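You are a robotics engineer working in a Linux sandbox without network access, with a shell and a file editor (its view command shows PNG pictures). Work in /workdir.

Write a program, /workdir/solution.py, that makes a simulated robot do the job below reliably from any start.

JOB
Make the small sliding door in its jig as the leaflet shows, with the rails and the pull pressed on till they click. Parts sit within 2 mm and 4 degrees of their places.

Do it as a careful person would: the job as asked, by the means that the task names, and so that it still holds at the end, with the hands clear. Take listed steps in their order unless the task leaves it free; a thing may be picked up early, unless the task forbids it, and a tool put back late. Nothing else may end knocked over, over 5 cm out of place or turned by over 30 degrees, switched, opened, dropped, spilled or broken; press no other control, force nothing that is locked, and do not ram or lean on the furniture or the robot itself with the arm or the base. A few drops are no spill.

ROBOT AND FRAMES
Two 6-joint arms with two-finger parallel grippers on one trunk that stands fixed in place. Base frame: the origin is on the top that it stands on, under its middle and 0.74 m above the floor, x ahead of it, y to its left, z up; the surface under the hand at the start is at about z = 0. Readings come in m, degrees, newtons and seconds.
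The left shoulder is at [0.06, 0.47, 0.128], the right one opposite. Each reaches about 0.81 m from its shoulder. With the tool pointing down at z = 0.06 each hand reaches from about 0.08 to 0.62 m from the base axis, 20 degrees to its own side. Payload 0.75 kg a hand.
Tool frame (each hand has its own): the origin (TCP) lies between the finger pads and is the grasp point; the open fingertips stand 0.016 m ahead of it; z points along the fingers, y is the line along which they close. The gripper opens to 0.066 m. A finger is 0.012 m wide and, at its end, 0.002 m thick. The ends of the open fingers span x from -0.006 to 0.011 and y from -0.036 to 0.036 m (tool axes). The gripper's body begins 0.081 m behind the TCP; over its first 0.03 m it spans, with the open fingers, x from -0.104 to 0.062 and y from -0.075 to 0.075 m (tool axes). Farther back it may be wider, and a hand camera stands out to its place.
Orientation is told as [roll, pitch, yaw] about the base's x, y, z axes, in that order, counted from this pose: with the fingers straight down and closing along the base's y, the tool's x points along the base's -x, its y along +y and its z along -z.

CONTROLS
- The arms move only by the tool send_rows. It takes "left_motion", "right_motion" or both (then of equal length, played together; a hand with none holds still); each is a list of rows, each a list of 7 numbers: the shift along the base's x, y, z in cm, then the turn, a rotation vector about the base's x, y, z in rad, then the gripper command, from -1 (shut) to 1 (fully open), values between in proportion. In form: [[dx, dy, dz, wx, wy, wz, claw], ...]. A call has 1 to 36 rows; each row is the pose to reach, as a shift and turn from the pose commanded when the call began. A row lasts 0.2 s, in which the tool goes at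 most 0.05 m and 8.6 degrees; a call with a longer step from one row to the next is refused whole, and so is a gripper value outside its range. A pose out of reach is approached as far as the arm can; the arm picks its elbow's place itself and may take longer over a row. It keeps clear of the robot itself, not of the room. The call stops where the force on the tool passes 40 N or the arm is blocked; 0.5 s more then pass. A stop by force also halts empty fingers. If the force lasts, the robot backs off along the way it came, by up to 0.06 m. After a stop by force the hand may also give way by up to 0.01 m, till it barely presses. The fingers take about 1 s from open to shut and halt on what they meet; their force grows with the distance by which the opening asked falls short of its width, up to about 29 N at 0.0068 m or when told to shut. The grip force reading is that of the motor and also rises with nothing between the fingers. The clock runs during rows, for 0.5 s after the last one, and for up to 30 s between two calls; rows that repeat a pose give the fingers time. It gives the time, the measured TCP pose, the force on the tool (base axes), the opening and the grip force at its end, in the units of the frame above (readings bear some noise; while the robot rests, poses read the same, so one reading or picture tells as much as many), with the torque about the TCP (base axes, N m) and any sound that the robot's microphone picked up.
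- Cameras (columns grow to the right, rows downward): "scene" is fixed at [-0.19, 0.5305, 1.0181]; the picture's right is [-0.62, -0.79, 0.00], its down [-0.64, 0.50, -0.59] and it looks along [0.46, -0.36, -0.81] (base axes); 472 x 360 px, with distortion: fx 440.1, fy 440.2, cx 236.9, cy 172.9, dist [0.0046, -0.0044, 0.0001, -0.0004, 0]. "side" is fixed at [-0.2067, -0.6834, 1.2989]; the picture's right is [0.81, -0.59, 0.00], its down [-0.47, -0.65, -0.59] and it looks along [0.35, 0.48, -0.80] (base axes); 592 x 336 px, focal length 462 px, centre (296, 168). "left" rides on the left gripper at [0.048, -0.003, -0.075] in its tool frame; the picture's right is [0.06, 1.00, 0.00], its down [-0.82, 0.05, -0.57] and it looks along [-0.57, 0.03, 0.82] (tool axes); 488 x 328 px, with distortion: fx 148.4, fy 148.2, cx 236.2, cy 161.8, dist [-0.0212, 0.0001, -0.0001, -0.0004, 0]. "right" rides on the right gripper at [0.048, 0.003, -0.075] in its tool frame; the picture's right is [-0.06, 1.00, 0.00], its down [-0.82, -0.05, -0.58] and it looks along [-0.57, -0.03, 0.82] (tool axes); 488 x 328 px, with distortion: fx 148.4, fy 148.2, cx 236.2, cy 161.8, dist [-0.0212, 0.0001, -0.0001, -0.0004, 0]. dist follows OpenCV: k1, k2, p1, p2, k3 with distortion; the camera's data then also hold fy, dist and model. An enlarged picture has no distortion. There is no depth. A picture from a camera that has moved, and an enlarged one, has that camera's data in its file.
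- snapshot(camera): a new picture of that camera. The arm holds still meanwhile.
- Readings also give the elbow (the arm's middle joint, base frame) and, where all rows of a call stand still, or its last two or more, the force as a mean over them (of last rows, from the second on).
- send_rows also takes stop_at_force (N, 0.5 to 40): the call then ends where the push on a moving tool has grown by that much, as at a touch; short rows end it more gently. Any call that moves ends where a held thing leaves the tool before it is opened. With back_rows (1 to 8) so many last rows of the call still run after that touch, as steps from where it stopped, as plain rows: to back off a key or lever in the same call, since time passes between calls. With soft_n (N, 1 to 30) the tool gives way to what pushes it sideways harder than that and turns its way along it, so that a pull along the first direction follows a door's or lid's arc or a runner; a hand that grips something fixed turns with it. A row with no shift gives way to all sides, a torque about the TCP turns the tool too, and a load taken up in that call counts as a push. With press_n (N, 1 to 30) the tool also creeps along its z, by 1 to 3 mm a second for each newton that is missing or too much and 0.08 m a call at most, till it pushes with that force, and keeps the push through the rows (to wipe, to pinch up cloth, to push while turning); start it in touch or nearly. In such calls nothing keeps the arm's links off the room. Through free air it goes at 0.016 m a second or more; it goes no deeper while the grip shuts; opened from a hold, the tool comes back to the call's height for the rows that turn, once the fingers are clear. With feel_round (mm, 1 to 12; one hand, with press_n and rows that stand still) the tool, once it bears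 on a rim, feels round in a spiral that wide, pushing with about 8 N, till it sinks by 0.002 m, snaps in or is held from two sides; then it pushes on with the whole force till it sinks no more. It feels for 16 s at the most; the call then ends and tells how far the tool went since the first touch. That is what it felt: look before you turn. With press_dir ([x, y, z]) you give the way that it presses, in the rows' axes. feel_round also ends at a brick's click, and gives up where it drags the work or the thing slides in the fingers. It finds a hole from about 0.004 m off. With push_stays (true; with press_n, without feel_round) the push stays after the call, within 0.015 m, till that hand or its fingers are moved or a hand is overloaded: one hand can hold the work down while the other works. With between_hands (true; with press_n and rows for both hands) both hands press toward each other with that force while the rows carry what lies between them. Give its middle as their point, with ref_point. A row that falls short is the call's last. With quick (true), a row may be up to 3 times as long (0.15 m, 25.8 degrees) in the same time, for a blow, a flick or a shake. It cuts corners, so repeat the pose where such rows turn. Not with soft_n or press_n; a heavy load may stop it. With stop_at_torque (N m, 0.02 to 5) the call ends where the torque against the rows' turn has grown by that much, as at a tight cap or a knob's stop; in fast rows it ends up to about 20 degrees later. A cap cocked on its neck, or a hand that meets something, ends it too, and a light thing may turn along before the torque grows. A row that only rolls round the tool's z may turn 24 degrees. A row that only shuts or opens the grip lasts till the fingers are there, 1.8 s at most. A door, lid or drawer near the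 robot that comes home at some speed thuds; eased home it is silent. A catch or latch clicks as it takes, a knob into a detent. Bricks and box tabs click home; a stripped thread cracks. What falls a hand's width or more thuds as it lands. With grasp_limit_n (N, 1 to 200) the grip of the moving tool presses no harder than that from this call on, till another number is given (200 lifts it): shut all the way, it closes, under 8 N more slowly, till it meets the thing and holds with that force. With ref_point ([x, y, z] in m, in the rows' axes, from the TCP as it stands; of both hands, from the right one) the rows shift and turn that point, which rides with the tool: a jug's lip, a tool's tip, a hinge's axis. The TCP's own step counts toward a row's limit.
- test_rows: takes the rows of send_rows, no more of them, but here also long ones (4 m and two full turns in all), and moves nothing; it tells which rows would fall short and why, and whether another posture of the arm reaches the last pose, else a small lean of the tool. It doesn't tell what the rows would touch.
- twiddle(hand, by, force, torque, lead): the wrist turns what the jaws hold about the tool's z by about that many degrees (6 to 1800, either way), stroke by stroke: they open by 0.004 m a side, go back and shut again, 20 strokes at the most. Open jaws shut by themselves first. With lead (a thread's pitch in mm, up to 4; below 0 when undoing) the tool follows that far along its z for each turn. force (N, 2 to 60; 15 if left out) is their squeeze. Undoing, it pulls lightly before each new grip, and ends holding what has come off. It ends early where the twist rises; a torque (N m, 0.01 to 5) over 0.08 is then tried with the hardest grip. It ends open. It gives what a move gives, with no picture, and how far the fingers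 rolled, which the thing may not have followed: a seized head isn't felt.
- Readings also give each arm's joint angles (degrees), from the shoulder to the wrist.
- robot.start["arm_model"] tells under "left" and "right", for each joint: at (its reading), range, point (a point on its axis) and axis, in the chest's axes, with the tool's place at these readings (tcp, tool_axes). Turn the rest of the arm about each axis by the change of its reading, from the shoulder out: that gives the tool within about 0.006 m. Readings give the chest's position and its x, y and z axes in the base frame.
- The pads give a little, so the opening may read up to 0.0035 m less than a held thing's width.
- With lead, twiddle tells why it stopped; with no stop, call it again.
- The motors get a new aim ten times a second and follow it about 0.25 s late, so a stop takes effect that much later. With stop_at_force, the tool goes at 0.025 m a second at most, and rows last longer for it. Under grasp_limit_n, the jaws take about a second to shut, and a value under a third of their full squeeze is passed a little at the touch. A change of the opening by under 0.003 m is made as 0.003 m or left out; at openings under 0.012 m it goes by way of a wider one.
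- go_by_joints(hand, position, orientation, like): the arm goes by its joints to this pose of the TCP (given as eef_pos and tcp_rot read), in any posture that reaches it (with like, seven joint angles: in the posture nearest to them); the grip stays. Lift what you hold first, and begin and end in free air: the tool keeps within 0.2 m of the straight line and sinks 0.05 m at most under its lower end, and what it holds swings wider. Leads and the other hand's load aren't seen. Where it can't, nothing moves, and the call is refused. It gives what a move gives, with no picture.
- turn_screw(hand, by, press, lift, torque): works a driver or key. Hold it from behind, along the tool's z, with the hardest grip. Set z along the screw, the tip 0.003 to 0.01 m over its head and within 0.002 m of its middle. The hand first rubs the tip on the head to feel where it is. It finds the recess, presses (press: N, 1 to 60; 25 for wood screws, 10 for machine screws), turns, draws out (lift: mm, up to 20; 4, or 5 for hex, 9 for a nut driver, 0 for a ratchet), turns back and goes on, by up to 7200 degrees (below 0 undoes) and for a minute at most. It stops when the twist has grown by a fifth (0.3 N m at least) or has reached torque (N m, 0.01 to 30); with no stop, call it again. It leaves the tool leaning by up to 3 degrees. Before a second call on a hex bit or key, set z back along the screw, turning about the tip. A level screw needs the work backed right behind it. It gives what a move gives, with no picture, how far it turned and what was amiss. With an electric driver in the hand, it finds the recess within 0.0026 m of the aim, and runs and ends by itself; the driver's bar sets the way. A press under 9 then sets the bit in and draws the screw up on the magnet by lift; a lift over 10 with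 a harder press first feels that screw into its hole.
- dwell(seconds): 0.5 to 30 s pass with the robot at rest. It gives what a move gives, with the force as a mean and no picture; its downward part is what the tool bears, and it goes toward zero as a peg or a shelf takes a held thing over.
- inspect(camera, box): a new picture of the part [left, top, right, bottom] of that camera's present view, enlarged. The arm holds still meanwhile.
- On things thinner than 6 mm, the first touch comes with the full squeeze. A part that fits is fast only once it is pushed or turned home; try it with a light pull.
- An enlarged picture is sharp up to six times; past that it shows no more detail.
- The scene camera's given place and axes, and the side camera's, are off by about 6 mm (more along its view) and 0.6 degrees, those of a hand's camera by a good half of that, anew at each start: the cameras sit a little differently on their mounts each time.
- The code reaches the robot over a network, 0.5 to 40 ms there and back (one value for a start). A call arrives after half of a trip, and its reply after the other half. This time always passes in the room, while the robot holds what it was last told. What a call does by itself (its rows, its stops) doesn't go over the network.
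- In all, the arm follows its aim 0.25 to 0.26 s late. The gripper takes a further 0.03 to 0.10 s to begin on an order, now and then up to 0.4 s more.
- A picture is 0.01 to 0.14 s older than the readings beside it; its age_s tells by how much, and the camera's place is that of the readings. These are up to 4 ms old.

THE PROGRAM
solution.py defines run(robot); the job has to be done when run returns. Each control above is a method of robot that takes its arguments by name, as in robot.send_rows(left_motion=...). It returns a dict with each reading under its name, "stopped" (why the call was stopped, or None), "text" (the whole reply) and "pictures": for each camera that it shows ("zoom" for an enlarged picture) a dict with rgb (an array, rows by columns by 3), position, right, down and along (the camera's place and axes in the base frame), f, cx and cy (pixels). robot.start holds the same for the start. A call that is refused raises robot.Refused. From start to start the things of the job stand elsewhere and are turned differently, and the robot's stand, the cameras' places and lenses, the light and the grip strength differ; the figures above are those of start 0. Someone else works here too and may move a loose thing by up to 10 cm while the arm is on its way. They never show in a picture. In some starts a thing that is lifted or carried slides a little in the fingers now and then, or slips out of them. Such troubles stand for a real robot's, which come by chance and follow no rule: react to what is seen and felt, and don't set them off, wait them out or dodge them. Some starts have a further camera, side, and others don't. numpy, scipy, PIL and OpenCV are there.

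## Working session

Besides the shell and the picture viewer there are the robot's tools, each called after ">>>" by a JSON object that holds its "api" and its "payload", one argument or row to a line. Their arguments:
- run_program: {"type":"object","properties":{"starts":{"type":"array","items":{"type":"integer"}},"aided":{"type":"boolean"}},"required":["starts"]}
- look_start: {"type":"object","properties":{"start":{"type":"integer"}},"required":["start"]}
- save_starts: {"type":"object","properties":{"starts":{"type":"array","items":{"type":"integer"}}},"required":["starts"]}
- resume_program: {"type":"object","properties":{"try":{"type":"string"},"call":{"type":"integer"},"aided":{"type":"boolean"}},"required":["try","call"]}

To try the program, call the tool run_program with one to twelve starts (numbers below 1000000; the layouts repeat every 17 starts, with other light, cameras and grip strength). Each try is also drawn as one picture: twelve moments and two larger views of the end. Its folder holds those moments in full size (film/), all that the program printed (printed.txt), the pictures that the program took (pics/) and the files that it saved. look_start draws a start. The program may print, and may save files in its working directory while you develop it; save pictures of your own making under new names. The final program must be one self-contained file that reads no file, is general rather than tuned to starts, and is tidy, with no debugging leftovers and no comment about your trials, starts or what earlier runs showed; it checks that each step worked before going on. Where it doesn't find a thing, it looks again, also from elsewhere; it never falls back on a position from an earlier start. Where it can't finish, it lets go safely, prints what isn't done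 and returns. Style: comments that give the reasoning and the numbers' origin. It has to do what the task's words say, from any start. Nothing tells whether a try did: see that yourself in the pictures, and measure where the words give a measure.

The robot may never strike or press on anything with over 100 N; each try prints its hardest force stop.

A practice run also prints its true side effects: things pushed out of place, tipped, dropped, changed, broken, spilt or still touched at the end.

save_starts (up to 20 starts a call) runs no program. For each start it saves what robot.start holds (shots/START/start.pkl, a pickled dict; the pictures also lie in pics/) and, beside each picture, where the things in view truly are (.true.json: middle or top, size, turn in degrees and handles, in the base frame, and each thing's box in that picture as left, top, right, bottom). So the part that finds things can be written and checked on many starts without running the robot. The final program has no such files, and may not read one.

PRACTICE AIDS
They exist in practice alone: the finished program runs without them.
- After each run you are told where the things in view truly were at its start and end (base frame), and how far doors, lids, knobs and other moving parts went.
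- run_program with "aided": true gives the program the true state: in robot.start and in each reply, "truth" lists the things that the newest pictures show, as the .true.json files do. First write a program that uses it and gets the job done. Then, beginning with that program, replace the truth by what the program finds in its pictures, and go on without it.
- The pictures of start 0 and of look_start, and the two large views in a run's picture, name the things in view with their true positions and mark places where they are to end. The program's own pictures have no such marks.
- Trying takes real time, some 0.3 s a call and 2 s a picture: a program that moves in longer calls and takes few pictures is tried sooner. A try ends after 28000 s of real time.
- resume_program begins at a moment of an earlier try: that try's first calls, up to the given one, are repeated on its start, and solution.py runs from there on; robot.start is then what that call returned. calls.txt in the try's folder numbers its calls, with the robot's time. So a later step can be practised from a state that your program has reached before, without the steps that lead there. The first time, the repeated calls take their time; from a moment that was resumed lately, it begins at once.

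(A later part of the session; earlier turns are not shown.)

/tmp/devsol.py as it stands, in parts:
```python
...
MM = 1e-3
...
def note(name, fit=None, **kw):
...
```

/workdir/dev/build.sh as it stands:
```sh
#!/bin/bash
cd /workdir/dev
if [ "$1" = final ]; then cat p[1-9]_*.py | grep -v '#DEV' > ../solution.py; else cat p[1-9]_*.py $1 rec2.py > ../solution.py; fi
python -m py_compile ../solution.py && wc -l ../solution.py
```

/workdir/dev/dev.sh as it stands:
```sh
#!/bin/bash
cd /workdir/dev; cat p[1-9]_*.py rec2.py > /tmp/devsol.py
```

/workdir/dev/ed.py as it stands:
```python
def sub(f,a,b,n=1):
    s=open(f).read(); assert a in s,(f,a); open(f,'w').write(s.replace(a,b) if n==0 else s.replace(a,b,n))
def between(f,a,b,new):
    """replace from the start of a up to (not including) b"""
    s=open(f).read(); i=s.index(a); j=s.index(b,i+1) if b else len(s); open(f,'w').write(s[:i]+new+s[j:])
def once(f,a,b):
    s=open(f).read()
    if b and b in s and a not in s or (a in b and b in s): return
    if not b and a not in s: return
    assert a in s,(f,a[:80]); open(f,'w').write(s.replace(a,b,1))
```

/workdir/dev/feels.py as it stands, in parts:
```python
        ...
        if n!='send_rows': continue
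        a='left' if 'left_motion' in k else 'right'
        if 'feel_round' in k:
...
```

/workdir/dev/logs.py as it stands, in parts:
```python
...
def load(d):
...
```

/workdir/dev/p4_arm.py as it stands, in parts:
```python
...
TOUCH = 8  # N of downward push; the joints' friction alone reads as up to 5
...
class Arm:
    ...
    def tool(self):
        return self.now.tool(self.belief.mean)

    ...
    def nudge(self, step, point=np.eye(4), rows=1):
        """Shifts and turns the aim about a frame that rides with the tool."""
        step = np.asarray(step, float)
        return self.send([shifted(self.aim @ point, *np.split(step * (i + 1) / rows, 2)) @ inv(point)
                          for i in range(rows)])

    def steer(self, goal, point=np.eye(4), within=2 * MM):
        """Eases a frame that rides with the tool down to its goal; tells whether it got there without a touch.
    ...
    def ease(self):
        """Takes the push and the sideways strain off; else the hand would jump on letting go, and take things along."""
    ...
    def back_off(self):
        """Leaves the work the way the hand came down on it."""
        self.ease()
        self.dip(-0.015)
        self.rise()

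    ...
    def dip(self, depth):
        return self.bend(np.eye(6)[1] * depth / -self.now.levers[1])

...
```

```bash
cd /workdir; grep -E '^c15[2-8] ' runs/034_start147/log.txt | cut -c1-400; cd dev; python - <<'EOF' 2>&1 | cut -c1-700
from logs import *
L=[x for x in load('/workdir/runs/034_start147') if not x[0].startswith('note')]
for i in (152,153,154):
    n,k,r=L[i];print(i,n,np.round(k['left_motion'],2).tolist());print(r['stopped']);print(r['text'].replace('\n',' | '))
EOF
cd ..; grep -E '^c7[2-6][0-9] ' runs/034_start142/log.txt | cut -c1-170 | head -60; grep -c ' relax ' runs/03[34]*/log.txt | tr '\n' ' ' | sed 's/runs.//g; s/.log.txt//g'
```

```text
c152 p46 t148 gripped w=0.0551 miss=[-0.8 0.3 0.1 0.1 0.3 -0.2] tip=[0.8 -0.3 -3.1]
c153 p46 t149 TEXT text=stopped in row 6 (left hand): the held thing left the tool; the commanded pose is now the measured one
c153 p46 t149 TROUBLE why=the left arm was stopped on its way T=red:106,206,18,-95,0
152 send_rows [[0.0, 0.0, 0.0, 0.0, 0.0, 0.0, -1.0], [0.0, 0.0, 0.0, 0.0, 0.0, 0.0, -1.0], [0.0, 0.0, 0.0, 0.0, 0.0, 0.0, -1.0]]
None
time: 147.7 | left_eef_pos: [0.1127, 0.1866, 0.03] | left_tcp_rot: [1.5, 1.7, -104.7] | left_wrist_force: [0.1, 2.8, 2.9] | left_mean force: [0.33, 1.1, 3.51] | left_moment: [-0.28, -0.07, -0.06] | left_width: 0.0551 | left_finger_force: 31.1 | left_joint angles: [80.9, 1.2, 0.0, 129.9, -2.7, 50.0, -22.1] | left_elbow: [0.07, 0.4052, 0.427] | right_eef_pos: [0.2997, -0.4657, 0.2733] | right_tcp_rot: [-0.3, 0.0, 0.7] | right_wrist_force: [-1.1, -0.1, -1.5] | right_mean force: [-0.66, 0.19, -0.46] | right_moment: [-0.03, -0.08, -0.03] | right_width: 0.0661 | right_finger_force: 0.1 | right_joint angles: [1.2, -21.9, 0.0, 103.4, -0.3, 98.5, 0.4] | right_elbow: [0.0029, -0.4712, 0.429] | left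 jo
153 send_rows [[0.03, 0.18, 0.64, -0.0, -0.0, 0.0, -1.0], [0.08, 0.54, 1.93, -0.0, -0.0, 0.0, -1.0], [0.14, 0.89, 3.22, -0.0, -0.0, 0.0, -1.0], [0.2, 1.25, 4.5, -0.0, -0.0, 0.0, -1.0], [0.23, 1.43, 5.15, -0.01, -0.0, 0.01, -1.0], [0.23, 1.43, 5.15, -0.01, -0.0, 0.01, -1.0]]
stopped in row 6 (left hand): the held thing left the tool; the commanded pose is now the measured one
time: 149.3 | left_eef_pos: [0.1122, 0.204, 0.0745] | left_tcp_rot: [1.1, 2.8, -104.5] | left_wrist_force: [-0.2, -1.0, -2.4] | left_moment: [-0.16, -0.02, -0.03] | left_width: 0.0285 | left_finger_force: 0.1 | left_joint angles: [80.5, -6.7, 0.0, 128.7, -2.5, 60.1, -22.8] | left_elbow: [0.0639, 0.4459, 0.433] | right_eef_pos: [0.2997, -0.4657, 0.2733] | right_tcp_rot: [-0.3, 0.0, 0.7] | right_wrist_force: [-0.6, 0.6, -0.1] | right_moment: [-0.01, 0.0, -0.01] | right_width: 0.0661 | right_finger_force: 0.0 | right_joint angles: [1.2, -21.9, 0.0, 103.4, -0.3, 98.5, 0.4] | right_elbow: [0.0029, -0.4712, 0.429] | left joints allow a turn about the tool's z of: [150.0, -190.0] | chest position: 
154 send_rows [[0.07, -0.87, 0.21, -0.01, -0.0, 0.0, -1.0], [0.14, -1.74, 0.43, -0.02, -0.01, 0.0, -1.0], [0.14, -1.74, 0.43, -0.02, -0.01, 0.0, -1.0]]
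None
time: 150.4 | left_eef_pos: [0.1134, 0.1893, 0.0782] | left_tcp_rot: [1.8, 1.9, -104.4] | left_wrist_force: [-0.1, 3.2, 0.3] | left_moment: [0.0, 0.01, 0.01] | left_width: 0.0 | left_finger_force: 24.1 | left_joint angles: [81.0, -5.2, 0.0, 126.2, -2.9, 60.1, -22.0] | left_elbow: [0.065, 0.438, 0.4319] | right_eef_pos: [0.2997, -0.4657, 0.2733] | right_tcp_rot: [-0.3, 0.0, 0.7] | right_wrist_force: [-0.5, 1.2, -1.2] | right_moment: [-0.05, -0.02, -0.02] | right_width: 0.0661 | right_finger_force: 0.0 | right_joint angles: [1.2, -21.9, 0.0, 103.4, -0.3, 98.5, 0.4] | right_elbow: [0.0029, -0.4712, 0.429] | left joints allow a turn about the tool's z of: [150.0, -190.0] | chest position: [-0.00
c724 p147 t628 DONE kind=short rail T=short:281,161,24,-90,0
c724 p147 t628 seen kind=pull at=[74.9 99.0 -102.0 110.8]
c730 p150 t637 fit what=where good=True share=0.925/0.925 d=[3.6 1.6 0.8 0.0 0.0 -0.0] found={cup:9/9 side:28/31}
c731 p150 t637 test n=5 room=0.005 reply=every row is in reach
c731 p150 t637 plan kind=pull cost=0.08271 arm=left at=[96.3 -99.2 0.0 -0.0 0.0 110.8] grip=[-2.7 0.0 20.5 0.0 0.0 180.0] goal=[95.1 0.0 45.0] direct=True
c736 p153 t643 fit what=where good=True share=0.9756/0.9756 d=[-1.0 -0.1 0.9 0.0 0.1 0.0] found={cup:9/9 side:31/32}
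c741 p156 t646 fit what=where good=True share=1/1 d=[-0.3 0.1 -0.3 0.0 0.0 -0.0] found={cup:12/12 side:42/42}
c742 p156 t648 steer miss=[0.7 -0.2 -22.3 -0.8 0.2 0.1] push=0.5429 lag=[-0.4 -0.4 -1.2 0.6 -0.2 -0.0]
c743 p156 t648 steer miss=[0.5 -0.2 -15.5 -0.7 0.2 0.1] push=0.7158 lag=[-0.7 -0.1 -5.0 0.8 -0.2 -0.2]
c744 p156 t649 steer miss=[0.1 -2.6 -4.0 -1.1 0.1 -0.1] push=0.9134 lag=[-0.5 2.5 -13.5 1.5 -0.2 -0.2]
c745 p156 t650 steer miss=[-0.2 0.4 -9.4 -0.4 0.2 -0.1] push=1.61 lag=[-0.5 1.3 -6.0 1.2 -0.3 -0.1]
c746 p156 t651 steer miss=[-0.5 0.5 -5.6 -0.3 0.1 -0.1] push=0.7928 lag=[0.0 1.0 -6.9 1.2 -0.3 -0.1]
c747 p156 t652 steer miss=[-0.4 0.7 -1.2 -0.1 0.1 -0.1] push=1.562 lag=[0.2 0.5 -8.5 1.2 -0.3 -0.1]
c748 p156 t652 steer miss=[-0.4 0.3 -0.5 -0.1 0.1 -0.1] push=1.775 lag=[0.6 0.4 -8.6 1.2 -0.3 -0.1]
c748 p156 t652 steer miss=[-0.4 0.3 -16.5 -0.1 0.1 -0.1] push=1.775 lag=[0.6 0.4 -8.6 1.2 -0.3 -0.1]
c749 p156 t653 steer miss=[-0.4 0.3 -14.0 -0.1 0.1 -0.1] push=1.859 lag=[0.9 0.2 -8.1 1.3 -0.4 -0.0]
c750 p156 t654 steer miss=[-0.5 -0.8 -9.5 -0.3 0.0 -0.1] push=2.565 lag=[1.2 1.1 -9.6 1.5 -0.3 0.0]
c751 p156 t655 steer miss=[-0.4 -1.0 -6.8 -0.3 0.0 -0.2] push=1.225 lag=[1.5 1.9 -9.3 1.7 -0.3 0.1]
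c752 p156 t655 steer miss=[0.7 -0.7 -2.3 0.1 -0.3 -0.1] push=0.4717 lag=[0.7 2.3 -10.8 1.4 -0.1 0.1]
c753 p156 t656 steer miss=[0.2 -1.4 0.3 -0.0 -0.1 -0.1] push=-0.0289 lag=[0.7 3.5 -12.3 1.5 -0.1 0.2]
c753 p156 t656 relax F=[1.4 -9.0 -1.6] push=-0.0289 at=[97.3 -100.9 20.3]
c754 p156 t657 relax F=[-0.1 6.5 -0.9] push=-1.801 at=[97.8 -105.4 29.1]
c755 p156 t658 relax F=[0.9 -7.6 0.6] push=1.739 at=[97.4 -104.7 26.3]
c756 p156 t658 relax F=[0.1 7.6 -1.0] push=-2.087 at=[97.8 -106.2 30.5]
c757 p156 t659 relax F=[-0.5 -8.1 -0.1] push=1.163 at=[97.4 -104.2 26.0]
c758 p156 t660 relax F=[-0.8 5.8 -1.7] push=-2.544 at=[97.7 -105.0 28.2]
c759 p156 t661 relax F=[0.9 -8.6 -0.3] push=1.086 at=[97.6 -103.4 24.8]
c760 p156 t661 relax F=[0.7 7.8 -0.9] push=-2.041 at=[97.8 -106.6 31.4]
c761 p156 t662 relax F=[-0.6 -4.8 0.6] push=1.217 at=[97.7 -106.3 30.3]
c762 p156 t663 relax F=[-0.3 7.3 -0.8] push=-1.852 at=[97.7 -106.3 29.9]
c763 p156 t664 relax F=[-0.4 -7.5 1.3] push=2.39 at=[97.7 -105.1 28.5]
c764 p156 t664 relax F=[0.7 6.2 -0.4] push=-1.337 at=[97.8 -105.1 28.2]
c765 p156 t665 relax F=[0.4 -8.1 0.0] push=1.278 at=[97.6 -103.9 25.8]
c766 p156 t666 relax F=[-0.2 6.3 -1.3] push=-2.213 at=[97.9 -105.4 29.0]
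c767 p156 t666 relax F=[0.2 -6.5 0.8] push=1.784 at=[97.9 -105.2 28.9]
c769 p156 t669 TROUBLE why=the fingers missed the pull T=brass:83,-101,7,-175,0
c769 p156 t669 relax F=[-1.0 7.2 -0.5] push=-1.535 at=[98.0 -105.6 32.3]
033_start124:20 033_start131:11 033_start132:26 033_start133:9 033_start134:140 033_start135:10 033_start136:8 033_start137:5 033_start138:14 033_start139:41 033_start140:7 033_start141:27 034_start117:8 034_start134:21 034_start142:28 034_start143:8 034_start144:16 034_start145:22 034_start146:10 034_start147:26 034_start148:13 034_start149:40 034_start150:8 034_start151:4 
```

```bash
cd /workdir; python - <<'EOF' | cut -c1-220
import glob,re,numpy as np
tot=0
for d in sorted(glob.glob('runs/03[034]_*')):
    L=[l for l in open(d+'/log.txt') if 'TEXT' not in l];seq=[];prev=''
    for i,l in enumerate(L):
        m=re.match(r'c(\d+) .* relax F=\[(.*?)\] push=(\S+) at=\[(.*?)\]',l)
        if m: seq.append((int(m[1]),np.array(m[2].split(),float),np.array(m[4].split(),float)))
        else:
            if seq:
                tot+=1;fl=[k for k in range(1,len(seq)) if seq[k][1][:2]@seq[k-1][1][:2]<0];nxt=l.split()[3]
                if fl or (prev=='steer' and len(seq)>2): print(d[5:],'c',seq[0][0],prev,'>',nxt,'n',len(seq),'flips',len(fl),'F',[int(np.linalg.norm(s[1][:2])) for s in seq][:12],'first',fl[:1],'moved',(seq[-1][2]-seq[0][2]).round(1))
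            seq=[];prev=l.split()[3] if len(l.split())>3 else ''
print(tot)
EOF
```

```text
030_start103 c 236 down > fit n 28 flips 27 F [7, 6, 8, 6, 5, 6, 4, 6, 6, 7, 7, 5] first [1] moved [-0.2  0.6  0.1]
030_start103 c 315 drag > fit n 3 flips 2 F [7, 6, 6] first [1] moved [-0.3  0.3  0. ]
030_start103 c 938 down > fit n 30 flips 29 F [9, 14, 11, 13, 11, 13, 10, 12, 8, 10, 7, 11] first [1] moved [-0.4 -1.6  0. ]
030_start103 c 1097 pressed > DONE n 2 flips 1 F [5, 7] first [1] moved [-0.2  0.1  0. ]
030_start118 c 101 down > fit n 2 flips 1 F [4, 7] first [1] moved [ 0.1  0.  -0.1]
030_start118 c 560 steer > gripped n 30 flips 29 F [5, 11, 11, 10, 11, 10, 7, 11, 10, 10, 10, 11] first [1] moved [-0.8  1.8 -0.9]
030_start118 c 712 down > fit n 16 flips 15 F [5, 7, 4, 6, 6, 7, 4, 7, 5, 4, 4, 6] first [1] moved [-0.1 -0.6 -0.3]
030_start121 c 141 drag > fit n 3 flips 2 F [7, 6, 5] first [1] moved [-4.  -0.3  0.5]
030_start121 c 309 down > DONE n 2 flips 1 F [8, 7] first [1] moved [0.  0.2 0. ]
030_start121 c 408 down > DONE n 2 flips 1 F [5, 5] first [1] moved [-0.1  0.   0. ]
030_start121 c 582 down > fit n 30 flips 29 F [7, 9, 9, 8, 8, 10, 8, 8, 9, 6, 8, 10] first [1] moved [-0.7 -1.3 -1.8]
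030_start122 c 379 down > fit n 3 flips 2 F [5, 4, 6] first [1] moved [0.1 0.1 0.5]
030_start122 c 692 steer > gripped n 30 flips 29 F [6, 11, 12, 9, 7, 10, 8, 10, 9, 10, 7, 12] first [1] moved [ 1.9 -1.4  4.8]
030_start122 c 1050 down > fit n 29 flips 28 F [8, 12, 7, 12, 7, 11, 8, 10, 6, 10, 8, 9] first [1] moved [-0.5 -1.7 -1.1]
030_start122 c 1118 sink > felt n 2 flips 1 F [7, 6] first [1] moved [ 0.  -0.1  0.1]
030_start122 c 1383 sink > felt n 3 flips 2 F [4, 4, 5] first [1] moved [ 0.  -0.1  0. ]
030_start122 c 1387 felt > sink n 5 flips 3 F [10, 5, 4, 4, 5] first [2] moved [-8.5 -1.6 -0.3]
030_start122 c 1482 steer > gripped n 3 flips 2 F [5, 5, 6] first [1] moved [ 0.   0.1 -0.1]
030_start122 c 1577 sink > felt n 2 flips 1 F [4, 5] first [1] moved [0.  0.  0.1]
030_start122 c 1585 felt > sink n 2 flips 1 F [4, 5] first [1] moved [0.1 0.1 0. ]
030_start122 c 1773 TROUBLE > end n 5 flips 4 F [7, 4, 8, 5, 6] first [1] moved [-0.1  0.1  0.3]
030_start123 c 103 down > fit n 30 flips 29 F [5, 11, 9, 8, 10, 9, 8, 9, 9, 10, 9, 8] first [1] moved [-0.1 -0.1  0.2]
030_start123 c 301 down > fit n 28 flips 27 F [7, 9, 7, 11, 8, 9, 9, 8, 8, 10, 10, 10] first [1] moved [-2.5  1.  -2.3]
030_start123 c 376 drag > fit n 13 flips 11 F [12, 7, 9, 7, 8, 6, 6, 5, 9, 7, 8, 7] first [2] moved [0.5 0.7 0.2]
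030_start123 c 440 drag > fit n 26 flips 24 F [12, 5, 8, 7, 9, 5, 7, 8, 7, 6, 6, 7] first [2] moved [-0.2  1.4  0.3]
030_start123 c 840 down > DONE n 2 flips 1 F [5, 6] first [1] moved [-0.2  0.   0.1]
030_start123 c 1079 down > fit n 26 flips 25 F [6, 8, 6, 8, 5, 9, 5, 8, 5, 6, 5, 7] first [1] moved [-0.3 -0.8 -0.1]
030_start125 c 142 drag > fit n 3 flips 2 F [8, 8, 6] first [1] moved [-2.2 -0.6  0.1]
030_start125 c 271 drag > fit n 3 flips 2 F [12, 5, 6] first [1] moved [ 2.6 -0.3  2.3]
030_start125 c 629 down > fit n 4 flips 3 F [7, 6, 7, 7] first [1] moved [-0.1 -0.3 -0.3]
030_start125 c 998 sink > felt n 2 flips 1 F [5, 5] first [1] moved [0.  0.  0.1]
030_start125 c 1148 sink > felt n 2 flips 1 F [6, 4] first [1] moved [0.  0.1 0.1]
030_start125 c 1350 sink > felt n 2 flips 1 F [7, 4] first [1] moved [ 0.1 -0.1  0. ]
030_start125 c 1487 steer > gripped n 2 flips 1 F [4, 5] first [1] moved [-0.3  0.2  0.3]
030_start125 c 1712 down > fit n 2 flips 1 F [4, 6] first [1] moved [ 0.   0.1 -0.2]
030_start125 c 1743 sink > felt n 2 flips 1 F [5, 6] first [1] moved [0.  0.  0.1]
030_start126 c 166 down > fit n 30 flips 29 F [8, 10, 10, 10, 8, 8, 9, 9, 9, 8, 8, 7] first [1] moved [ 0.3 -0.5  0.1]
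030_start126 c 797 down > fit n 6 flips 5 F [5, 10, 6, 9, 6, 9] first [1] moved [-0.3 -0.6 -0.5]
030_start126 c 947 down > fit n 30 flips 29 F [6, 4, 6, 4, 5, 6, 4, 5, 8, 5, 5, 6] first [1] moved [ 0.2  0.6 -0.1]
030_start127 c 231 down > fit n 30 flips 29 F [8, 9, 8, 9, 8, 8, 8, 8, 9, 8, 9, 8] first [1] moved [-0.3 -0.5 -1.1]
030_start127 c 340 down > DONE n 2 flips 1 F [4, 7] first [1] moved [-0.2  0.   0. ]
030_start128 c 174 down > fit n 30 flips 29 F [6, 12, 9, 9, 9, 9, 9, 9, 10, 9, 10, 8] first [1] moved [-1.3  1.1 -2. ]
030_start128 c 248 drag > fit n 3 flips 2 F [11, 6, 5] first [1] moved [ 9.8 -5.4 -1. ]
030_start128 c 362 down > fit n 4 flips 3 F [6, 7, 6, 7] first [1] moved [-0.5  0.7 -0.1]
030_start128 c 404 pressed > DONE n 10 flips 9 F [9, 8, 5, 9, 4, 8, 5, 5, 6, 8] first [1] moved [-0.2 -0.3  0. ]
030_start128 c 551 pressed > DONE n 5 flips 3 F [12, 5, 9, 4, 8] first [2] moved [-0.3  0.4 -0.1]
030_start128 c 825 down > DONE n 2 flips 1 F [4, 4] first [1] moved [ 0.  -0.1  0.1]
030_start128 c 902 down > fit n 30 flips 29 F [5, 12, 9, 12, 10, 12, 10, 12, 10, 13, 10, 13] first [1] moved [-0.9 -1.5 -0.1]
030_start128 c 984 pressed > DONE n 3 flips 2 F [6, 4, 4] first [1] moved [0. 0. 0.]
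030_start129 c 111 down > fit n 30 flips 29 F [4, 12, 9, 9, 8, 10, 10, 10, 6, 10, 11, 9] first [1] moved [ 0.  -2.9 -0.2]
030_start129 c 383 down > fit n 4 flips 3 F [6, 4, 5, 5] first [1] moved [ 0.1 -0.3  0.7]
030_start129 c 793 steer > gripped n 11 flips 10 F [6, 6, 6, 6, 6, 6, 8, 8, 5, 5, 7] first [1] moved [-0.6 -1.  -0.3]
030_start129 c 1023 down > fit n 8 flips 7 F [5, 9, 5, 7, 5, 7, 5, 8] first [1] moved [-0.5 -0.5  0. ]
030_start129 c 1066 steer > gripped n 4 flips 3 F [5, 6, 5, 5] first [1] moved [-0.8  1.7 -3.1]
030_start129 c 1105 down > fit n 2 flips 1 F [5, 5] first [1] moved [-0.1  0.1 -0.1]
030_start130 c 99 down > fit n 3 flips 2 F [5, 5, 5] first [1] moved [-0.1  0.   0.3]
030_start130 c 233 down > fit n 30 flips 29 F [6, 8, 7, 8, 9, 9, 9, 10, 8, 9, 9, 9] first [1] moved [-0.3 -0.5  0. ]
030_start130 c 532 down > DONE n 2 flips 1 F [5, 5] first [1] moved [-0.2  0.3  0.1]
030_start130 c 955 down > fit n 20 flips 19 F [5, 12, 9, 10, 8, 8, 9, 9, 8, 9, 9, 10] first [1] moved [-0.1 -1.1  0. ]
033_start124 c 109 down > fit n 4 flips 3 F [7, 10, 9, 6] first [1] moved [-0.1  0.5  0. ]
033_start124 c 741 down > fit n 9 flips 7 F [8, 10, 9, 8, 8, 10, 10, 11, 8] first [1] moved [-0.1  0.   0. ]
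033_start131 c 369 down > DONE n 2 flips 1 F [4, 7] first [1] moved [-0.1  0.1 -0.1]
033_start131 c 831 pressed > DONE n 3 flips 1 F [10, 5, 4] first [1] moved [-0.1  0.1  0. ]
033_start132 c 563 down > DONE n 3 flips 2 F [7, 5, 6] first [1] moved [0. 0. 0.]
033_start132 c 1031 down > fit n 18 flips 17 F [9, 10, 9, 10, 9, 10, 11, 10, 9, 9, 8, 6] first [1] moved [-0.2 -0.9 -0.1]
033_start133 c 784 down > fit n 3 flips 2 F [6, 7, 5] first [1] moved [-0.4 -1.3  0.1]
033_start134 c 302 drag > fit n 2 flips 1 F [10, 5] first [1] moved [0.2 0.1 0.2]
033_start134 c 351 drag > fit n 2 flips 1 F [4, 4] first [1] moved [0.1 0.  0.1]
033_start134 c 1076 felt > sink n 4 flips 1 F [5, 7, 4, 4] first [2] moved [-0.1  0.2  0.3]
033_start134 c 1089 sink > felt n 2 flips 1 F [8, 5] first [1] moved [0.1 0.1 0.3]
033_start134 c 1129 pressed > test n 2 flips 1 F [6, 4] first [1] moved [-0.1  0.   0.1]
033_start134 c 2630 felt > sink n 2 flips 1 F [9, 4] first [1] moved [ 0.  -0.1  0.5]
033_start134 c 2725 felt > sink n 2 flips 1 F [10, 4] first [1] moved [ 0.7 -0.3  0.5]
033_start134 c 2985 felt > sink n 3 flips 1 F [7, 4, 5] first [2] moved [ 0.  -0.1  0.3]
033_start134 c 3128 down > fit n 2 flips 1 F [7, 4] first [1] moved [ 0.1 -0.1  0.2]
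033_start135 c 92 down > fit n 5 flips 4 F [9, 5, 5, 9, 6] first [1] moved [-0.2 -0.9 -1.8]
033_start136 c 346 pressed > DONE n 3 flips 2 F [13, 7, 8] first [1] moved [-0.6  1.4 29.6]
033_start136 c 767 down > fit n 2 flips 1 F [7, 4] first [1] moved [ 0.  -0.2 -0.1]
033_start138 c 172 down > fit n 5 flips 4 F [6, 8, 8, 10, 8] first [1] moved [-0.2  0.3  0.3]
033_start138 c 266 down > DONE n 2 flips 1 F [6, 6] first [1] moved [ 0.   0.1 -0.1]
033_start138 c 531 down > fit n 4 flips 3 F [5, 5, 9, 7] first [1] moved [-0.5 -0.5 -0.6]
033_start139 c 175 down > fit n 4 flips 3 F [8, 9, 10, 7] first [1] moved [-0.1  0.1 -0.1]
033_start139 c 564 steer > gripped n 30 flips 29 F [11, 12, 10, 9, 10, 9, 11, 11, 11, 10, 11, 9] first [1] moved [-0.8  0.8 -1. ]
033_start139 c 727 down > DONE n 2 flips 1 F [6, 4] first [1] moved [0.  0.  0.1]
033_start141 c 392 down > DONE n 3 flips 2 F [7, 5, 6] first [1] moved [-0.1  0.1  0.1]
033_start141 c 608 pressed > DONE n 2 flips 1 F [16, 5] first [1] moved [0.1 0.  0.3]
033_start141 c 790 light > light n 6 flips 5 F [5, 4, 8, 7, 7, 8] first [1] moved [-0.8 -1.6 -7.2]
033_start141 c 825 down > fit n 8 flips 6 F [11, 12, 7, 9, 8, 7, 7, 10] first [1] moved [ 0.  -0.6  0.1]
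033_start141 c 882 pressed > DONE n 2 flips 1 F [5, 6] first [1] moved [-0.1  0.   0.1]
033_start141 c 1022 pressed > DONE n 2 flips 1 F [6, 5] first [1] moved [-0.1 -0.2  0. ]
034_start117 c 642 down > fit n 2 flips 1 F [6, 6] first [1] moved [0.1 0.1 0. ]
034_start134 c 114 down > fit n 11 flips 8 F [6, 9, 5, 5, 5, 5, 10, 4, 5, 9, 5] first [1] moved [ 0.2 -1.  -0.4]
034_start142 c 138 drag > fit n 2 flips 1 F [10, 6] first [1] moved [-3.8 -0.6 -0.2]
034_start142 c 262 drag > fit n 3 flips 1 F [11, 6, 5] first [2] moved [0.2 0.1 0.1]
034_start142 c 530 felt > light n 3 flips 1 F [8, 6, 5] first [2] moved [-0.1 -0.2  0. ]
034_start142 c 753 steer > TROUBLE n 15 flips 14 F [9, 6, 7, 7, 8, 5, 8, 7, 4, 7, 7, 6] first [1] moved [ 0.6 -4.3  8.6]
034_start143 c 794 down > fit n 2 flips 1 F [7, 4] first [1] moved [ 0.1  0.  -0.1]
034_start144 c 194 down > fit n 2 flips 1 F [5, 4] first [1] moved [-0.1  0.2 -0.6]
034_start144 c 335 down > DONE n 2 flips 1 F [5, 5] first [1] moved [ 0.   0.1 -0.1]
034_start144 c 758 down > fit n 6 flips 5 F [9, 11, 9, 11, 9, 5] first [1] moved [-0.3 -0.6 -1.4]
034_start145 c 179 down > fit n 14 flips 13 F [6, 8, 8, 7, 8, 8, 8, 9, 8, 7, 9, 6] first [1] moved [-1.3  0.3 -0.9]
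034_start145 c 537 pressed > DONE n 3 flips 2 F [5, 6, 6] first [1] moved [-0.6  0.6 -0.1]
034_start146 c 581 steer > gripped n 2 flips 1 F [10, 5] first [1] moved [0.5 0.6 0.2]
034_start146 c 662 steer > gripped n 2 flips 1 F [4, 4] first [1] moved [ 0.   0.  -0.1]
034_start147 c 268 down > fit n 17 flips 16 F [6, 8, 8, 9, 7, 6, 5, 5, 5, 5, 6, 5] first [1] moved [-0.4  0.8 -0.1]
034_start148 c 645 pressed > DONE n 3 flips 2 F [6, 6, 5] first [1] moved [0.  0.1 0. ]
034_start148 c 766 down > fit n 2 flips 1 F [5, 5] first [1] moved [-0.4  0.3  0.1]
034_start148 c 808 pressed > DONE n 2 flips 1 F [11, 7] first [1] moved [-0.2 -0.2  0.1]
034_start149 c 276 down > fit n 2 flips 1 F [5, 5] first [1] moved [0.  0.2 0. ]
034_start149 c 581 pressed > DONE n 2 flips 1 F [5, 5] first [1] moved [0. 0. 0.]
034_start149 c 913 down > fit n 30 flips 29 F [9, 9, 8, 9, 8, 7, 8, 7, 10, 10, 9, 7] first [1] moved [-0.3 -0.1 -0.3]
345
```

```bash
cd /workdir/dev; python - <<'EOF'
from ed import *
s=open('p4_arm.py').read()
if 'last = np.zeros(2)' not in s:
    between('p4_arm.py','    def ease(self):','    def back_off(self):','''    def ease(self):
        """Takes the push and the sideways strain off; else the hand would jump on letting go, and take things along."""
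        last = np.zeros(2)
        for _ in range(30):
            aside = self.now.force[:2]
            # A push from the shoulder slants by up to 30 degrees anyway, and a force that has turned round is friction.
            if np.linalg.norm(aside) > max(4.5, 0.6 * self.now.push) and aside @ last >= 0:
                note('relax', F=self.now.force, push=self.now.push, at=self.tool[:3, 3] * 1000)  #DEV
                last = aside
                self.nudge([*aside / 4 * MM, 0, 0, 0, 0])  # a bent arm is at most 4 N per mm stiff
            elif self.now.push > TOUCH / 2:
                self.dip(-2 * MM)
            else:
                return

''')
once('p4_arm.py','''        if self.load and self.now.opening < self.load.kind.size[1]:''','''        if self.load and (self.now.opening < self.load.kind.size[1] or "left the tool" in reply["text"]):''')
once('p5_job.py','''            arm.steer(part.pose @ grip, within=4 * MM)
        arm.ease()
''','''            arm.steer(part.pose @ grip, within=4 * MM)
        if arm.now.push > TOUCH / 2:
            arm.ease()
''')
EOF
cd ..; grep -h 'left the tool' runs/0{2,3}*/log.txt | sed 's/^c[0-9]* p[0-9]* t[0-9]* //; s/row [0-9]*/row N/' | sort | uniq -c | sort -rn | cut -c1-220 | head; grep -A1 'left the tool' runs/0{2,3}*/log.txt | grep -v 'left the tool' | grep -v '^--' | awk '{$1="";$2="";$3="";print}' | sed 's/T=.*//' | cut -c1-60 | sort | uniq -c | sort -rn | head -12
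```

```text
     37 TEXT text=stopped in row N (left hand): the held thing left the tool; the commanded pose is now the measured one
     12 TEXT text=stopped in row N (right hand): the held thing left the tool; the commanded pose is now the measured one
     16    TROUBLE why=the long rail slipped out of the fingers 
     14    TROUBLE why=the red strip slipped out of the fingers 
      9    TROUBLE why=the pull slipped out of the fingers 
      4    TROUBLE why=the short rail slipped out of the fingers 
      4    TROUBLE why=the blue strip slipped out of the fingers 
      1    TROUBLE why=the right arm was stopped on its way 
      1    TROUBLE why=the left arm was stopped on its way 
```

```bash
cd /workdir/dev; mkdir -p old/v12; cp p[1-5]_*.py old/v12/; bash build.sh; bash dev.sh; grep -v '#DEV' p[1-5]_*.py -h | awk 'length>120'
```

```text
1919 ../solution.py
```

>>> {"api": "run_program", "payload": {
  "starts": [152,153,154,155,156,157,158,159,160,161,162,163],
  "aided": true
}}

```text
start 152: the program ran to its end; ended at 781 s after 893 calls; force stops 0; side effects: none; picture: runs/035_start152/film.png
truly, at the start (base frame, m): red blossom strip middle [0.226, 0.449, 0.018], turned -82.0 degrees; blue wave strip middle [0.225, -0.248, 0.018], turned -88.0 degrees; long black rail middle [0.057, 0.204, 0.006], turned 135.0 degrees; short black rail middle [0.427, 0.01, 0.006], turned -45.0 degrees; long black rail middle [0.363, 0.45, 0.006], turned 74.0 degrees; short black rail middle [0.371, -0.195, 0.006], turned 119.0 degrees; brass pull middle [0.083, -0.198, 0.007], turned -10.0 degrees; sliding door core middle [0.281, 0.07, 0.015], turned -90.0 degrees; door leaflet middle [0.608, 0.159, 0.133], turned -93.0 degrees
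truly, at the end (base frame, m): red blossom strip middle [0.309, 0.071, 0.016], turned -90.0 degrees; blue wave strip middle [0.251, 0.07, 0.016], turned -90.0 degrees; long black rail middle [0.218, 0.07, 0.024], turned 90.0 degrees; short black rail middle [0.28, 0.211, 0.024], turned 90.0 degrees; long black rail middle [0.342, 0.071, 0.024], turned 90.0 degrees; short black rail middle [0.281, -0.069, 0.024], turned 90.0 degrees; brass pull middle [0.28, 0.166, 0.015], turned -20.0 degrees; strip rest middle [0.226, 0.449, 0.008], turned -84.0 degrees; strip rest middle [0.225, -0.248, 0.008], turned -86.0 degrees
Setback: the short rail has moved.
The door is assembled.

start 153: the program ran to its end; ended at 1055 s after 1211 calls; force stops 1, the hardest at 43 N; side effects: none; picture: runs/035_start153/film.png
truly, at the start (base frame, m): red blossom strip middle [0.252, 0.328, 0.018], turned -88.0 degrees; blue wave strip middle [0.198, -0.308, 0.018], turned -79.0 degrees; long black rail middle [0.123, 0.179, 0.006], turned 68.0 degrees; short black rail middle [0.384, -0.308, 0.006], turned -180.0 degrees; long black rail middle [0.433, 0.416, 0.006], turned 82.0 degrees; short black rail middle [0.377, -0.455, 0.006], turned 107.0 degrees; brass pull middle [0.491, -0.205, 0.007], turned -133.0 degrees; sliding door core middle [0.281, 0.02, 0.015], turned -90.0 degrees; door leaflet middle [0.581, 0.085, 0.133], turned -91.0 degrees; strip rest middle [0.198, -0.308, 0.008], turned -78.0 degrees
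truly, at the end (base frame, m): red blossom strip middle [0.309, 0.021, 0.016], turned -90.0 degrees; blue wave strip middle [0.251, 0.021, 0.016], turned -90.0 degrees; long black rail middle [0.218, 0.021, 0.024], turned -90.0 degrees; short black rail middle [0.28, -0.119, 0.024], turned -90.0 degrees; long black rail middle [0.342, 0.021, 0.024], turned 90.0 degrees; short black rail middle [0.28, 0.161, 0.024], turned -90.0 degrees; brass pull middle [0.28, 0.116, 0.015], turned -77.0 degrees; strip rest middle [0.252, 0.328, 0.008], turned -90.0 degrees; strip rest middle [0.198, -0.308, 0.008], turned -78.0 degrees
Setback: the fingers can't get down beside the long rail.
The door is assembled.

start 154: the program ran to its end; ended at 874 s after 993 calls; force stops 0; side effects: none; picture: runs/035_start154/film.png
truly, at the start (base frame, m): red blossom strip middle [0.114, 0.226, 0.018], turned -88.0 degrees; blue wave strip middle [0.291, -0.388, 0.018], turned -78.0 degrees; long black rail middle [0.264, 0.304, 0.006], turned -86.0 degrees; short black rail middle [0.039, -0.248, 0.006], turned 104.0 degrees; long black rail middle [0.348, 0.336, 0.006], turned 91.0 degrees; short black rail middle [0.169, -0.264, 0.006], turned 89.0 degrees; brass pull middle [0.071, -0.337, 0.007], turned 95.0 degrees; sliding door core middle [0.231, -0.08, 0.015], turned -90.0 degrees; door leaflet middle [0.535, -0.062, 0.133], turned -83.0 degrees; strip rest middle [0.114, 0.226, 0.008], turned -89.0 degrees
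truly, at the end (base frame, m): red blossom strip middle [0.259, -0.081, 0.016], turned -90.0 degrees; blue wave strip middle [0.202, -0.081, 0.016], turned -90.0 degrees; long black rail middle [0.292, -0.081, 0.024], turned -90.0 degrees; short black rail middle [0.23, -0.221, 0.024], turned 90.0 degrees; long black rail middle [0.168, -0.081, 0.024], turned 90.0 degrees; short black rail middle [0.23, 0.059, 0.024], turned 90.0 degrees; brass pull middle [0.23, 0.014, 0.015], turned 87.0 degrees; strip rest middle [0.291, -0.389, 0.008], turned -76.0 degrees; strip rest middle [0.114, 0.226, 0.008], turned -89.0 degrees
The door is assembled.

start 155: the program ran to its end; ended at 827 s after 948 calls; force stops 0; side effects: none; picture: runs/035_start155/film.png
truly, at the start (base frame, m): red blossom strip middle [0.259, 0.303, 0.018], turned -101.0 degrees; blue wave strip middle [0.255, -0.351, 0.018], turned -101.0 degrees; long black rail middle [0.453, 0.151, 0.006], turned 88.0 degrees; short black rail middle [0.443, -0.205, 0.006], turned -88.0 degrees; long black rail middle [0.348, 0.321, 0.006], turned -87.0 degrees; short black rail middle [0.092, -0.316, 0.006], turned -124.0 degrees; brass pull middle [0.509, -0.358, 0.007], turned 72.0 degrees; sliding door core middle [0.281, -0.03, 0.015], turned -90.0 degrees; strip rest middle [0.259, 0.303, 0.008], turned -102.0 degrees; door leaflet middle [0.609, 0.09, 0.133], turned -91.0 degrees; strip rest middle [0.255, -0.351, 0.008], turned -100.0 degrees
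truly, at the end (base frame, m): red blossom strip middle [0.308, -0.03, 0.016], turned -90.0 degrees; blue wave strip middle [0.251, -0.03, 0.016], turned -90.0 degrees; long black rail middle [0.218, -0.03, 0.024], turned 90.0 degrees; short black rail middle [0.28, -0.17, 0.024], turned -90.0 degrees; long black rail middle [0.342, -0.03, 0.024], turned -90.0 degrees; short black rail middle [0.28, 0.11, 0.024], turned -90.0 degrees; brass pull middle [0.28, 0.065, 0.015], turned 145.0 degrees; strip rest middle [0.255, -0.351, 0.008], turned -100.0 degrees; strip rest middle [0.259, 0.303, 0.008], turned -102.0 degrees
The door is assembled.

start 156: the program ran to its end; ended at 754 s after 901 calls; force stops 0; side effects: none; picture: runs/035_start156/film.png
truly, at the start (base frame, m): red blossom strip middle [0.098, 0.188, 0.018], turned -108.0 degrees; blue wave strip middle [0.228, -0.374, 0.018], turned -74.0 degrees; long black rail middle [0.442, 0.304, 0.006], turned 93.0 degrees; short black rail middle [0.431, -0.005, 0.006], turned 21.0 degrees; long black rail middle [0.288, 0.341, 0.006], turned 115.0 degrees; short black rail middle [0.389, -0.361, 0.006], turned -166.0 degrees; brass pull middle [0.362, -0.484, 0.007], turned 69.0 degrees; sliding door core middle [0.281, -0.03, 0.015], turned -90.0 degrees; door leaflet middle [0.59, 0.013, 0.133], turned -91.0 degrees; strip rest middle [0.228, -0.374, 0.008], turned -72.0 degrees
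truly, at the end (base frame, m): red blossom strip middle [0.309, -0.03, 0.016], turned -90.0 degrees; blue wave strip middle [0.252, -0.03, 0.016], turned -90.0 degrees; long black rail middle [0.219, -0.03, 0.024], turned 90.0 degrees; short black rail middle [0.281, 0.11, 0.024], turned 90.0 degrees; long black rail middle [0.343, -0.03, 0.024], turned 90.0 degrees; short black rail middle [0.281, -0.17, 0.024], turned -90.0 degrees; brass pull middle [0.281, 0.065, 0.015], turned 150.0 degrees; strip rest middle [0.228, -0.374, 0.008], turned -72.0 degrees; strip rest middle [0.098, 0.187, 0.008], turned -109.0 degrees
The door is assembled.

start 157: the program ran to its end; ended at 911 s after 1033 calls; force stops 0; side effects: none; picture: runs/035_start157/film.png
truly, at the start (base frame, m): red blossom strip middle [0.245, 0.454, 0.018], turned -91.0 degrees; blue wave strip middle [0.177, -0.295, 0.018], turned -71.0 degrees; long black rail middle [0.35, 0.445, 0.006], turned -74.0 degrees; short black rail middle [0.317, -0.205, 0.006], turned -166.0 degrees; long black rail middle [0.131, 0.106, 0.006], turned 83.0 degrees; short black rail middle [0.419, -0.235, 0.006], turned 36.0 degrees; brass pull middle [0.355, -0.384, 0.007], turned 107.0 degrees; strip rest middle [0.177, -0.295, 0.008], turned -70.0 degrees; sliding door core middle [0.281, 0.07, 0.015], turned -90.0 degrees; door leaflet middle [0.571, 0.057, 0.133], turned -96.0 degrees
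truly, at the end (base frame, m): red blossom strip middle [0.309, 0.071, 0.016], turned -90.0 degrees; blue wave strip middle [0.253, 0.07, 0.016], turned -90.0 degrees; long black rail middle [0.343, 0.071, 0.024], turned -90.0 degrees; short black rail middle [0.28, 0.21, 0.024], turned -90.0 degrees; long black rail middle [0.219, 0.07, 0.024], turned 90.0 degrees; short black rail middle [0.281, -0.07, 0.024], turned 90.0 degrees; brass pull middle [0.28, 0.165, 0.015], turned 145.0 degrees; strip rest middle [0.244, 0.454, 0.008], turned -92.0 degrees; strip rest middle [0.177, -0.295, 0.008], turned -70.0 degrees
Setback: the short rail has moved.
The door is assembled.

start 158: the program ran to its end; ended at 880 s after 1020 calls; force stops 1, the hardest at 40 N; side effects: none; picture: runs/035_start158/film.png
truly, at the start (base frame, m): red blossom strip middle [0.084, 0.168, 0.018], turned -90.0 degrees; blue wave strip middle [0.215, -0.417, 0.018], turned -89.0 degrees; long black rail middle [0.181, 0.288, 0.006], turned -105.0 degrees; short black rail middle [0.341, -0.399, 0.006], turned 145.0 degrees; long black rail middle [0.389, 0.249, 0.006], turned -101.0 degrees; short black rail middle [0.087, -0.201, 0.006], turned -44.0 degrees; brass pull middle [0.437, -0.449, 0.007], turned 81.0 degrees; sliding door core middle [0.281, -0.08, 0.015], turned -90.0 degrees; door leaflet middle [0.553, -0.165, 0.133], turned -86.0 degrees; strip rest middle [0.215, -0.417, 0.008], turned -88.0 degrees
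truly, at the end (base frame, m): red blossom strip middle [0.308, -0.081, 0.016], turned -90.0 degrees; blue wave strip middle [0.251, -0.081, 0.016], turned -90.0 degrees; long black rail middle [0.218, -0.081, 0.024], turned 90.0 degrees; short black rail middle [0.28, 0.059, 0.024], turned -90.0 degrees; long black rail middle [0.342, -0.081, 0.024], turned -90.0 degrees; short black rail middle [0.28, -0.221, 0.024], turned -90.0 degrees; brass pull middle [0.28, 0.014, 0.015], turned 143.0 degrees; strip rest middle [0.214, -0.417, 0.008], turned -88.0 degrees; door leaflet middle [0.553, -0.165, 0.133], turned -86.0 degrees
Setback: the blue strip slipped out of the fingers.
The door is assembled.

start 159: the program ran to its end; ended at 800 s after 950 calls; force stops 0; side effects: none; picture: runs/035_start159/film.png
truly, at the start (base frame, m): red blossom strip middle [0.107, 0.244, 0.018], turned -117.0 degrees; blue wave strip middle [0.228, -0.307, 0.018], turned -94.0 degrees; long black rail middle [0.289, 0.369, 0.006], turned -94.0 degrees; short black rail middle [0.381, -0.177, 0.006], turned -100.0 degrees; long black rail middle [0.365, 0.363, 0.006], turned -80.0 degrees; short black rail middle [0.393, -0.279, 0.006], turned -164.0 degrees; brass pull middle [0.091, -0.1, 0.007], turned 177.0 degrees; door leaflet middle [0.561, 0.084, 0.133], turned -81.0 degrees; sliding door core middle [0.281, 0.02, 0.015], turned -90.0 degrees
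truly, at the end (base frame, m): red blossom strip middle [0.309, 0.021, 0.016], turned -90.0 degrees; blue wave strip middle [0.251, 0.02, 0.016], turned -90.0 degrees; long black rail middle [0.218, 0.02, 0.024], turned -90.0 degrees; short black rail middle [0.28, -0.119, 0.024], turned -90.0 degrees; long black rail middle [0.342, 0.021, 0.024], turned -90.0 degrees; short black rail middle [0.28, 0.161, 0.024], turned -90.0 degrees; brass pull middle [0.28, 0.116, 0.015], turned -158.0 degrees; strip rest middle [0.228, -0.307, 0.008], turned -92.0 degrees; strip rest middle [0.107, 0.244, 0.008], turned -118.0 degrees
The door is assembled.

start 160: the program ran to its end; ended at 771 s after 911 calls; force stops 0; side effects: none; picture: runs/035_start160/film.png
truly, at the start (base frame, m): red blossom strip middle [0.235, 0.401, 0.018], turned -95.0 degrees; blue wave strip middle [0.222, -0.251, 0.018], turned -92.0 degrees; long black rail middle [0.107, 0.168, 0.006], turned 74.0 degrees; short black rail middle [0.339, -0.147, 0.006], turned -151.0 degrees; long black rail middle [0.499, 0.413, 0.006], turned -146.0 degrees; short black rail middle [0.429, -0.189, 0.006], turned 9.0 degrees; brass pull middle [0.096, -0.171, 0.007], turned 68.0 degrees; strip rest middle [0.235, 0.401, 0.008], turned -97.0 degrees; strip rest middle [0.222, -0.251, 0.008], turned -91.0 degrees
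truly, at the end (base frame, m): red blossom strip middle [0.308, 0.071, 0.016], turned -90.0 degrees; blue wave strip middle [0.251, 0.071, 0.016], turned -90.0 degrees; long black rail middle [0.218, 0.071, 0.024], turned 90.0 degrees; short black rail middle [0.28, -0.069, 0.024], turned -90.0 degrees; long black rail middle [0.342, 0.071, 0.024], turned 90.0 degrees; short black rail middle [0.28, 0.211, 0.024], turned 90.0 degrees; brass pull middle [0.28, 0.166, 0.015], turned 33.0 degrees; strip rest middle [0.235, 0.401, 0.008], turned -97.0 degrees; strip rest middle [0.222, -0.251, 0.008], turned -91.0 degrees
The door is assembled.

start 161: the program ran to its end; ended at 736 s after 840 calls; force stops 0; side effects: none; picture: runs/035_start161/film.png
truly, at the start (base frame, m): red blossom strip middle [0.135, 0.221, 0.018], turned -86.0 degrees; blue wave strip middle [0.221, -0.365, 0.018], turned -92.0 degrees; long black rail middle [0.283, 0.365, 0.006], turned -92.0 degrees; short black rail middle [0.141, -0.22, 0.006], turned -3.0 degrees; long black rail middle [0.407, 0.308, 0.006], turned -93.0 degrees; short black rail middle [0.34, -0.367, 0.006], turned -124.0 degrees; brass pull middle [0.321, -0.462, 0.007], turned -39.0 degrees; sliding door core middle [0.281, -0.03, 0.015], turned -90.0 degrees; door leaflet middle [0.58, 0.014, 0.133], turned -99.0 degrees; strip rest middle [0.221, -0.365, 0.008], turned -90.0 degrees
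truly, at the end (base frame, m): red blossom strip middle [0.31, -0.029, 0.016], turned -90.0 degrees; blue wave strip middle [0.253, -0.029, 0.016], turned -90.0 degrees; long black rail middle [0.219, -0.029, 0.024], turned -90.0 degrees; short black rail middle [0.281, 0.111, 0.024], turned 90.0 degrees; long black rail middle [0.343, -0.029, 0.024], turned -90.0 degrees; short black rail middle [0.281, -0.169, 0.024], turned -90.0 degrees; brass pull middle [0.281, 0.066, 0.015], turned -88.0 degrees; strip rest middle [0.221, -0.365, 0.008], turned -90.0 degrees; strip rest middle [0.135, 0.221, 0.008], turned -87.0 degrees
The door is assembled.

start 162: the program ran to its end; ended at 881 s after 1026 calls; force stops 0; side effects: none; picture: runs/035_start162/film.png
truly, at the start (base frame, m): red blossom strip middle [0.137, 0.25, 0.018], turned -99.0 degrees; blue wave strip middle [0.108, -0.23, 0.018], turned -68.0 degrees; long black rail middle [0.434, 0.218, 0.006], turned 105.0 degrees; short black rail middle [0.452, -0.133, 0.006], turned 5.0 degrees; long black rail middle [0.322, 0.338, 0.006], turned -80.0 degrees; short black rail middle [0.298, -0.308, 0.006], turned 30.0 degrees; brass pull middle [0.282, -0.401, 0.007], turned 72.0 degrees; sliding door core middle [0.281, -0.03, 0.015], turned -90.0 degrees; door leaflet middle [0.618, -0.027, 0.133], turned -91.0 degrees; strip rest middle [0.108, -0.23, 0.008], turned -67.0 degrees
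truly, at the end (base frame, m): red blossom strip middle [0.31, -0.03, 0.016], turned -90.0 degrees; blue wave strip middle [0.253, -0.03, 0.016], turned -90.0 degrees; long black rail middle [0.343, -0.029, 0.024], turned 90.0 degrees; short black rail middle [0.281, 0.11, 0.024], turned 90.0 degrees; long black rail middle [0.219, -0.03, 0.024], turned -90.0 degrees; short black rail middle [0.282, -0.17, 0.024], turned 90.0 degrees; brass pull middle [0.281, 0.065, 0.015], turned 144.0 degrees; strip rest middle [0.137, 0.25, 0.008], turned -101.0 degrees; strip rest middle [0.108, -0.23, 0.008], turned -67.0 degrees
Setback: the fingers missed the pull.
The door is assembled.

start 163: the program ran to its end; ended at 830 s after 984 calls; force stops 0; side effects: none; picture: runs/035_start163/film.png
truly, at the start (base frame, m): red blossom strip middle [0.292, 0.421, 0.018], turned -103.0 degrees; blue wave strip middle [0.109, -0.194, 0.018], turned -116.0 degrees; long black rail middle [0.11, 0.161, 0.006], turned -84.0 degrees; short black rail middle [0.33, -0.172, 0.006], turned 94.0 degrees; long black rail middle [0.432, 0.356, 0.006], turned -75.0 degrees; short black rail middle [0.432, 0.001, 0.006], turned 142.0 degrees; brass pull middle [0.346, -0.291, 0.007], turned -121.0 degrees; strip rest middle [0.292, 0.421, 0.008], turned -104.0 degrees; sliding door core middle [0.281, 0.07, 0.015], turned -90.0 degrees; door leaflet middle [0.619, 0.086, 0.133], turned -91.0 degrees; strip rest middle [0.109, -0.194, 0.008], turned -115.0 degrees
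truly, at the end (base frame, m): red blossom strip middle [0.309, 0.071, 0.016], turned -90.0 degrees; blue wave strip middle [0.252, 0.071, 0.016], turned -90.0 degrees; long black rail middle [0.218, 0.071, 0.024], turned -90.0 degrees; short black rail middle [0.281, -0.069, 0.024], turned 90.0 degrees; long black rail middle [0.342, 0.071, 0.024], turned -90.0 degrees; short black rail middle [0.28, 0.211, 0.024], turned -90.0 degrees; brass pull middle [0.28, 0.166, 0.015], turned -73.0 degrees; strip rest middle [0.292, 0.421, 0.008], turned -104.0 degrees; strip rest middle [0.109, -0.194, 0.008], turned -115.0 degrees
The door is assembled.
```

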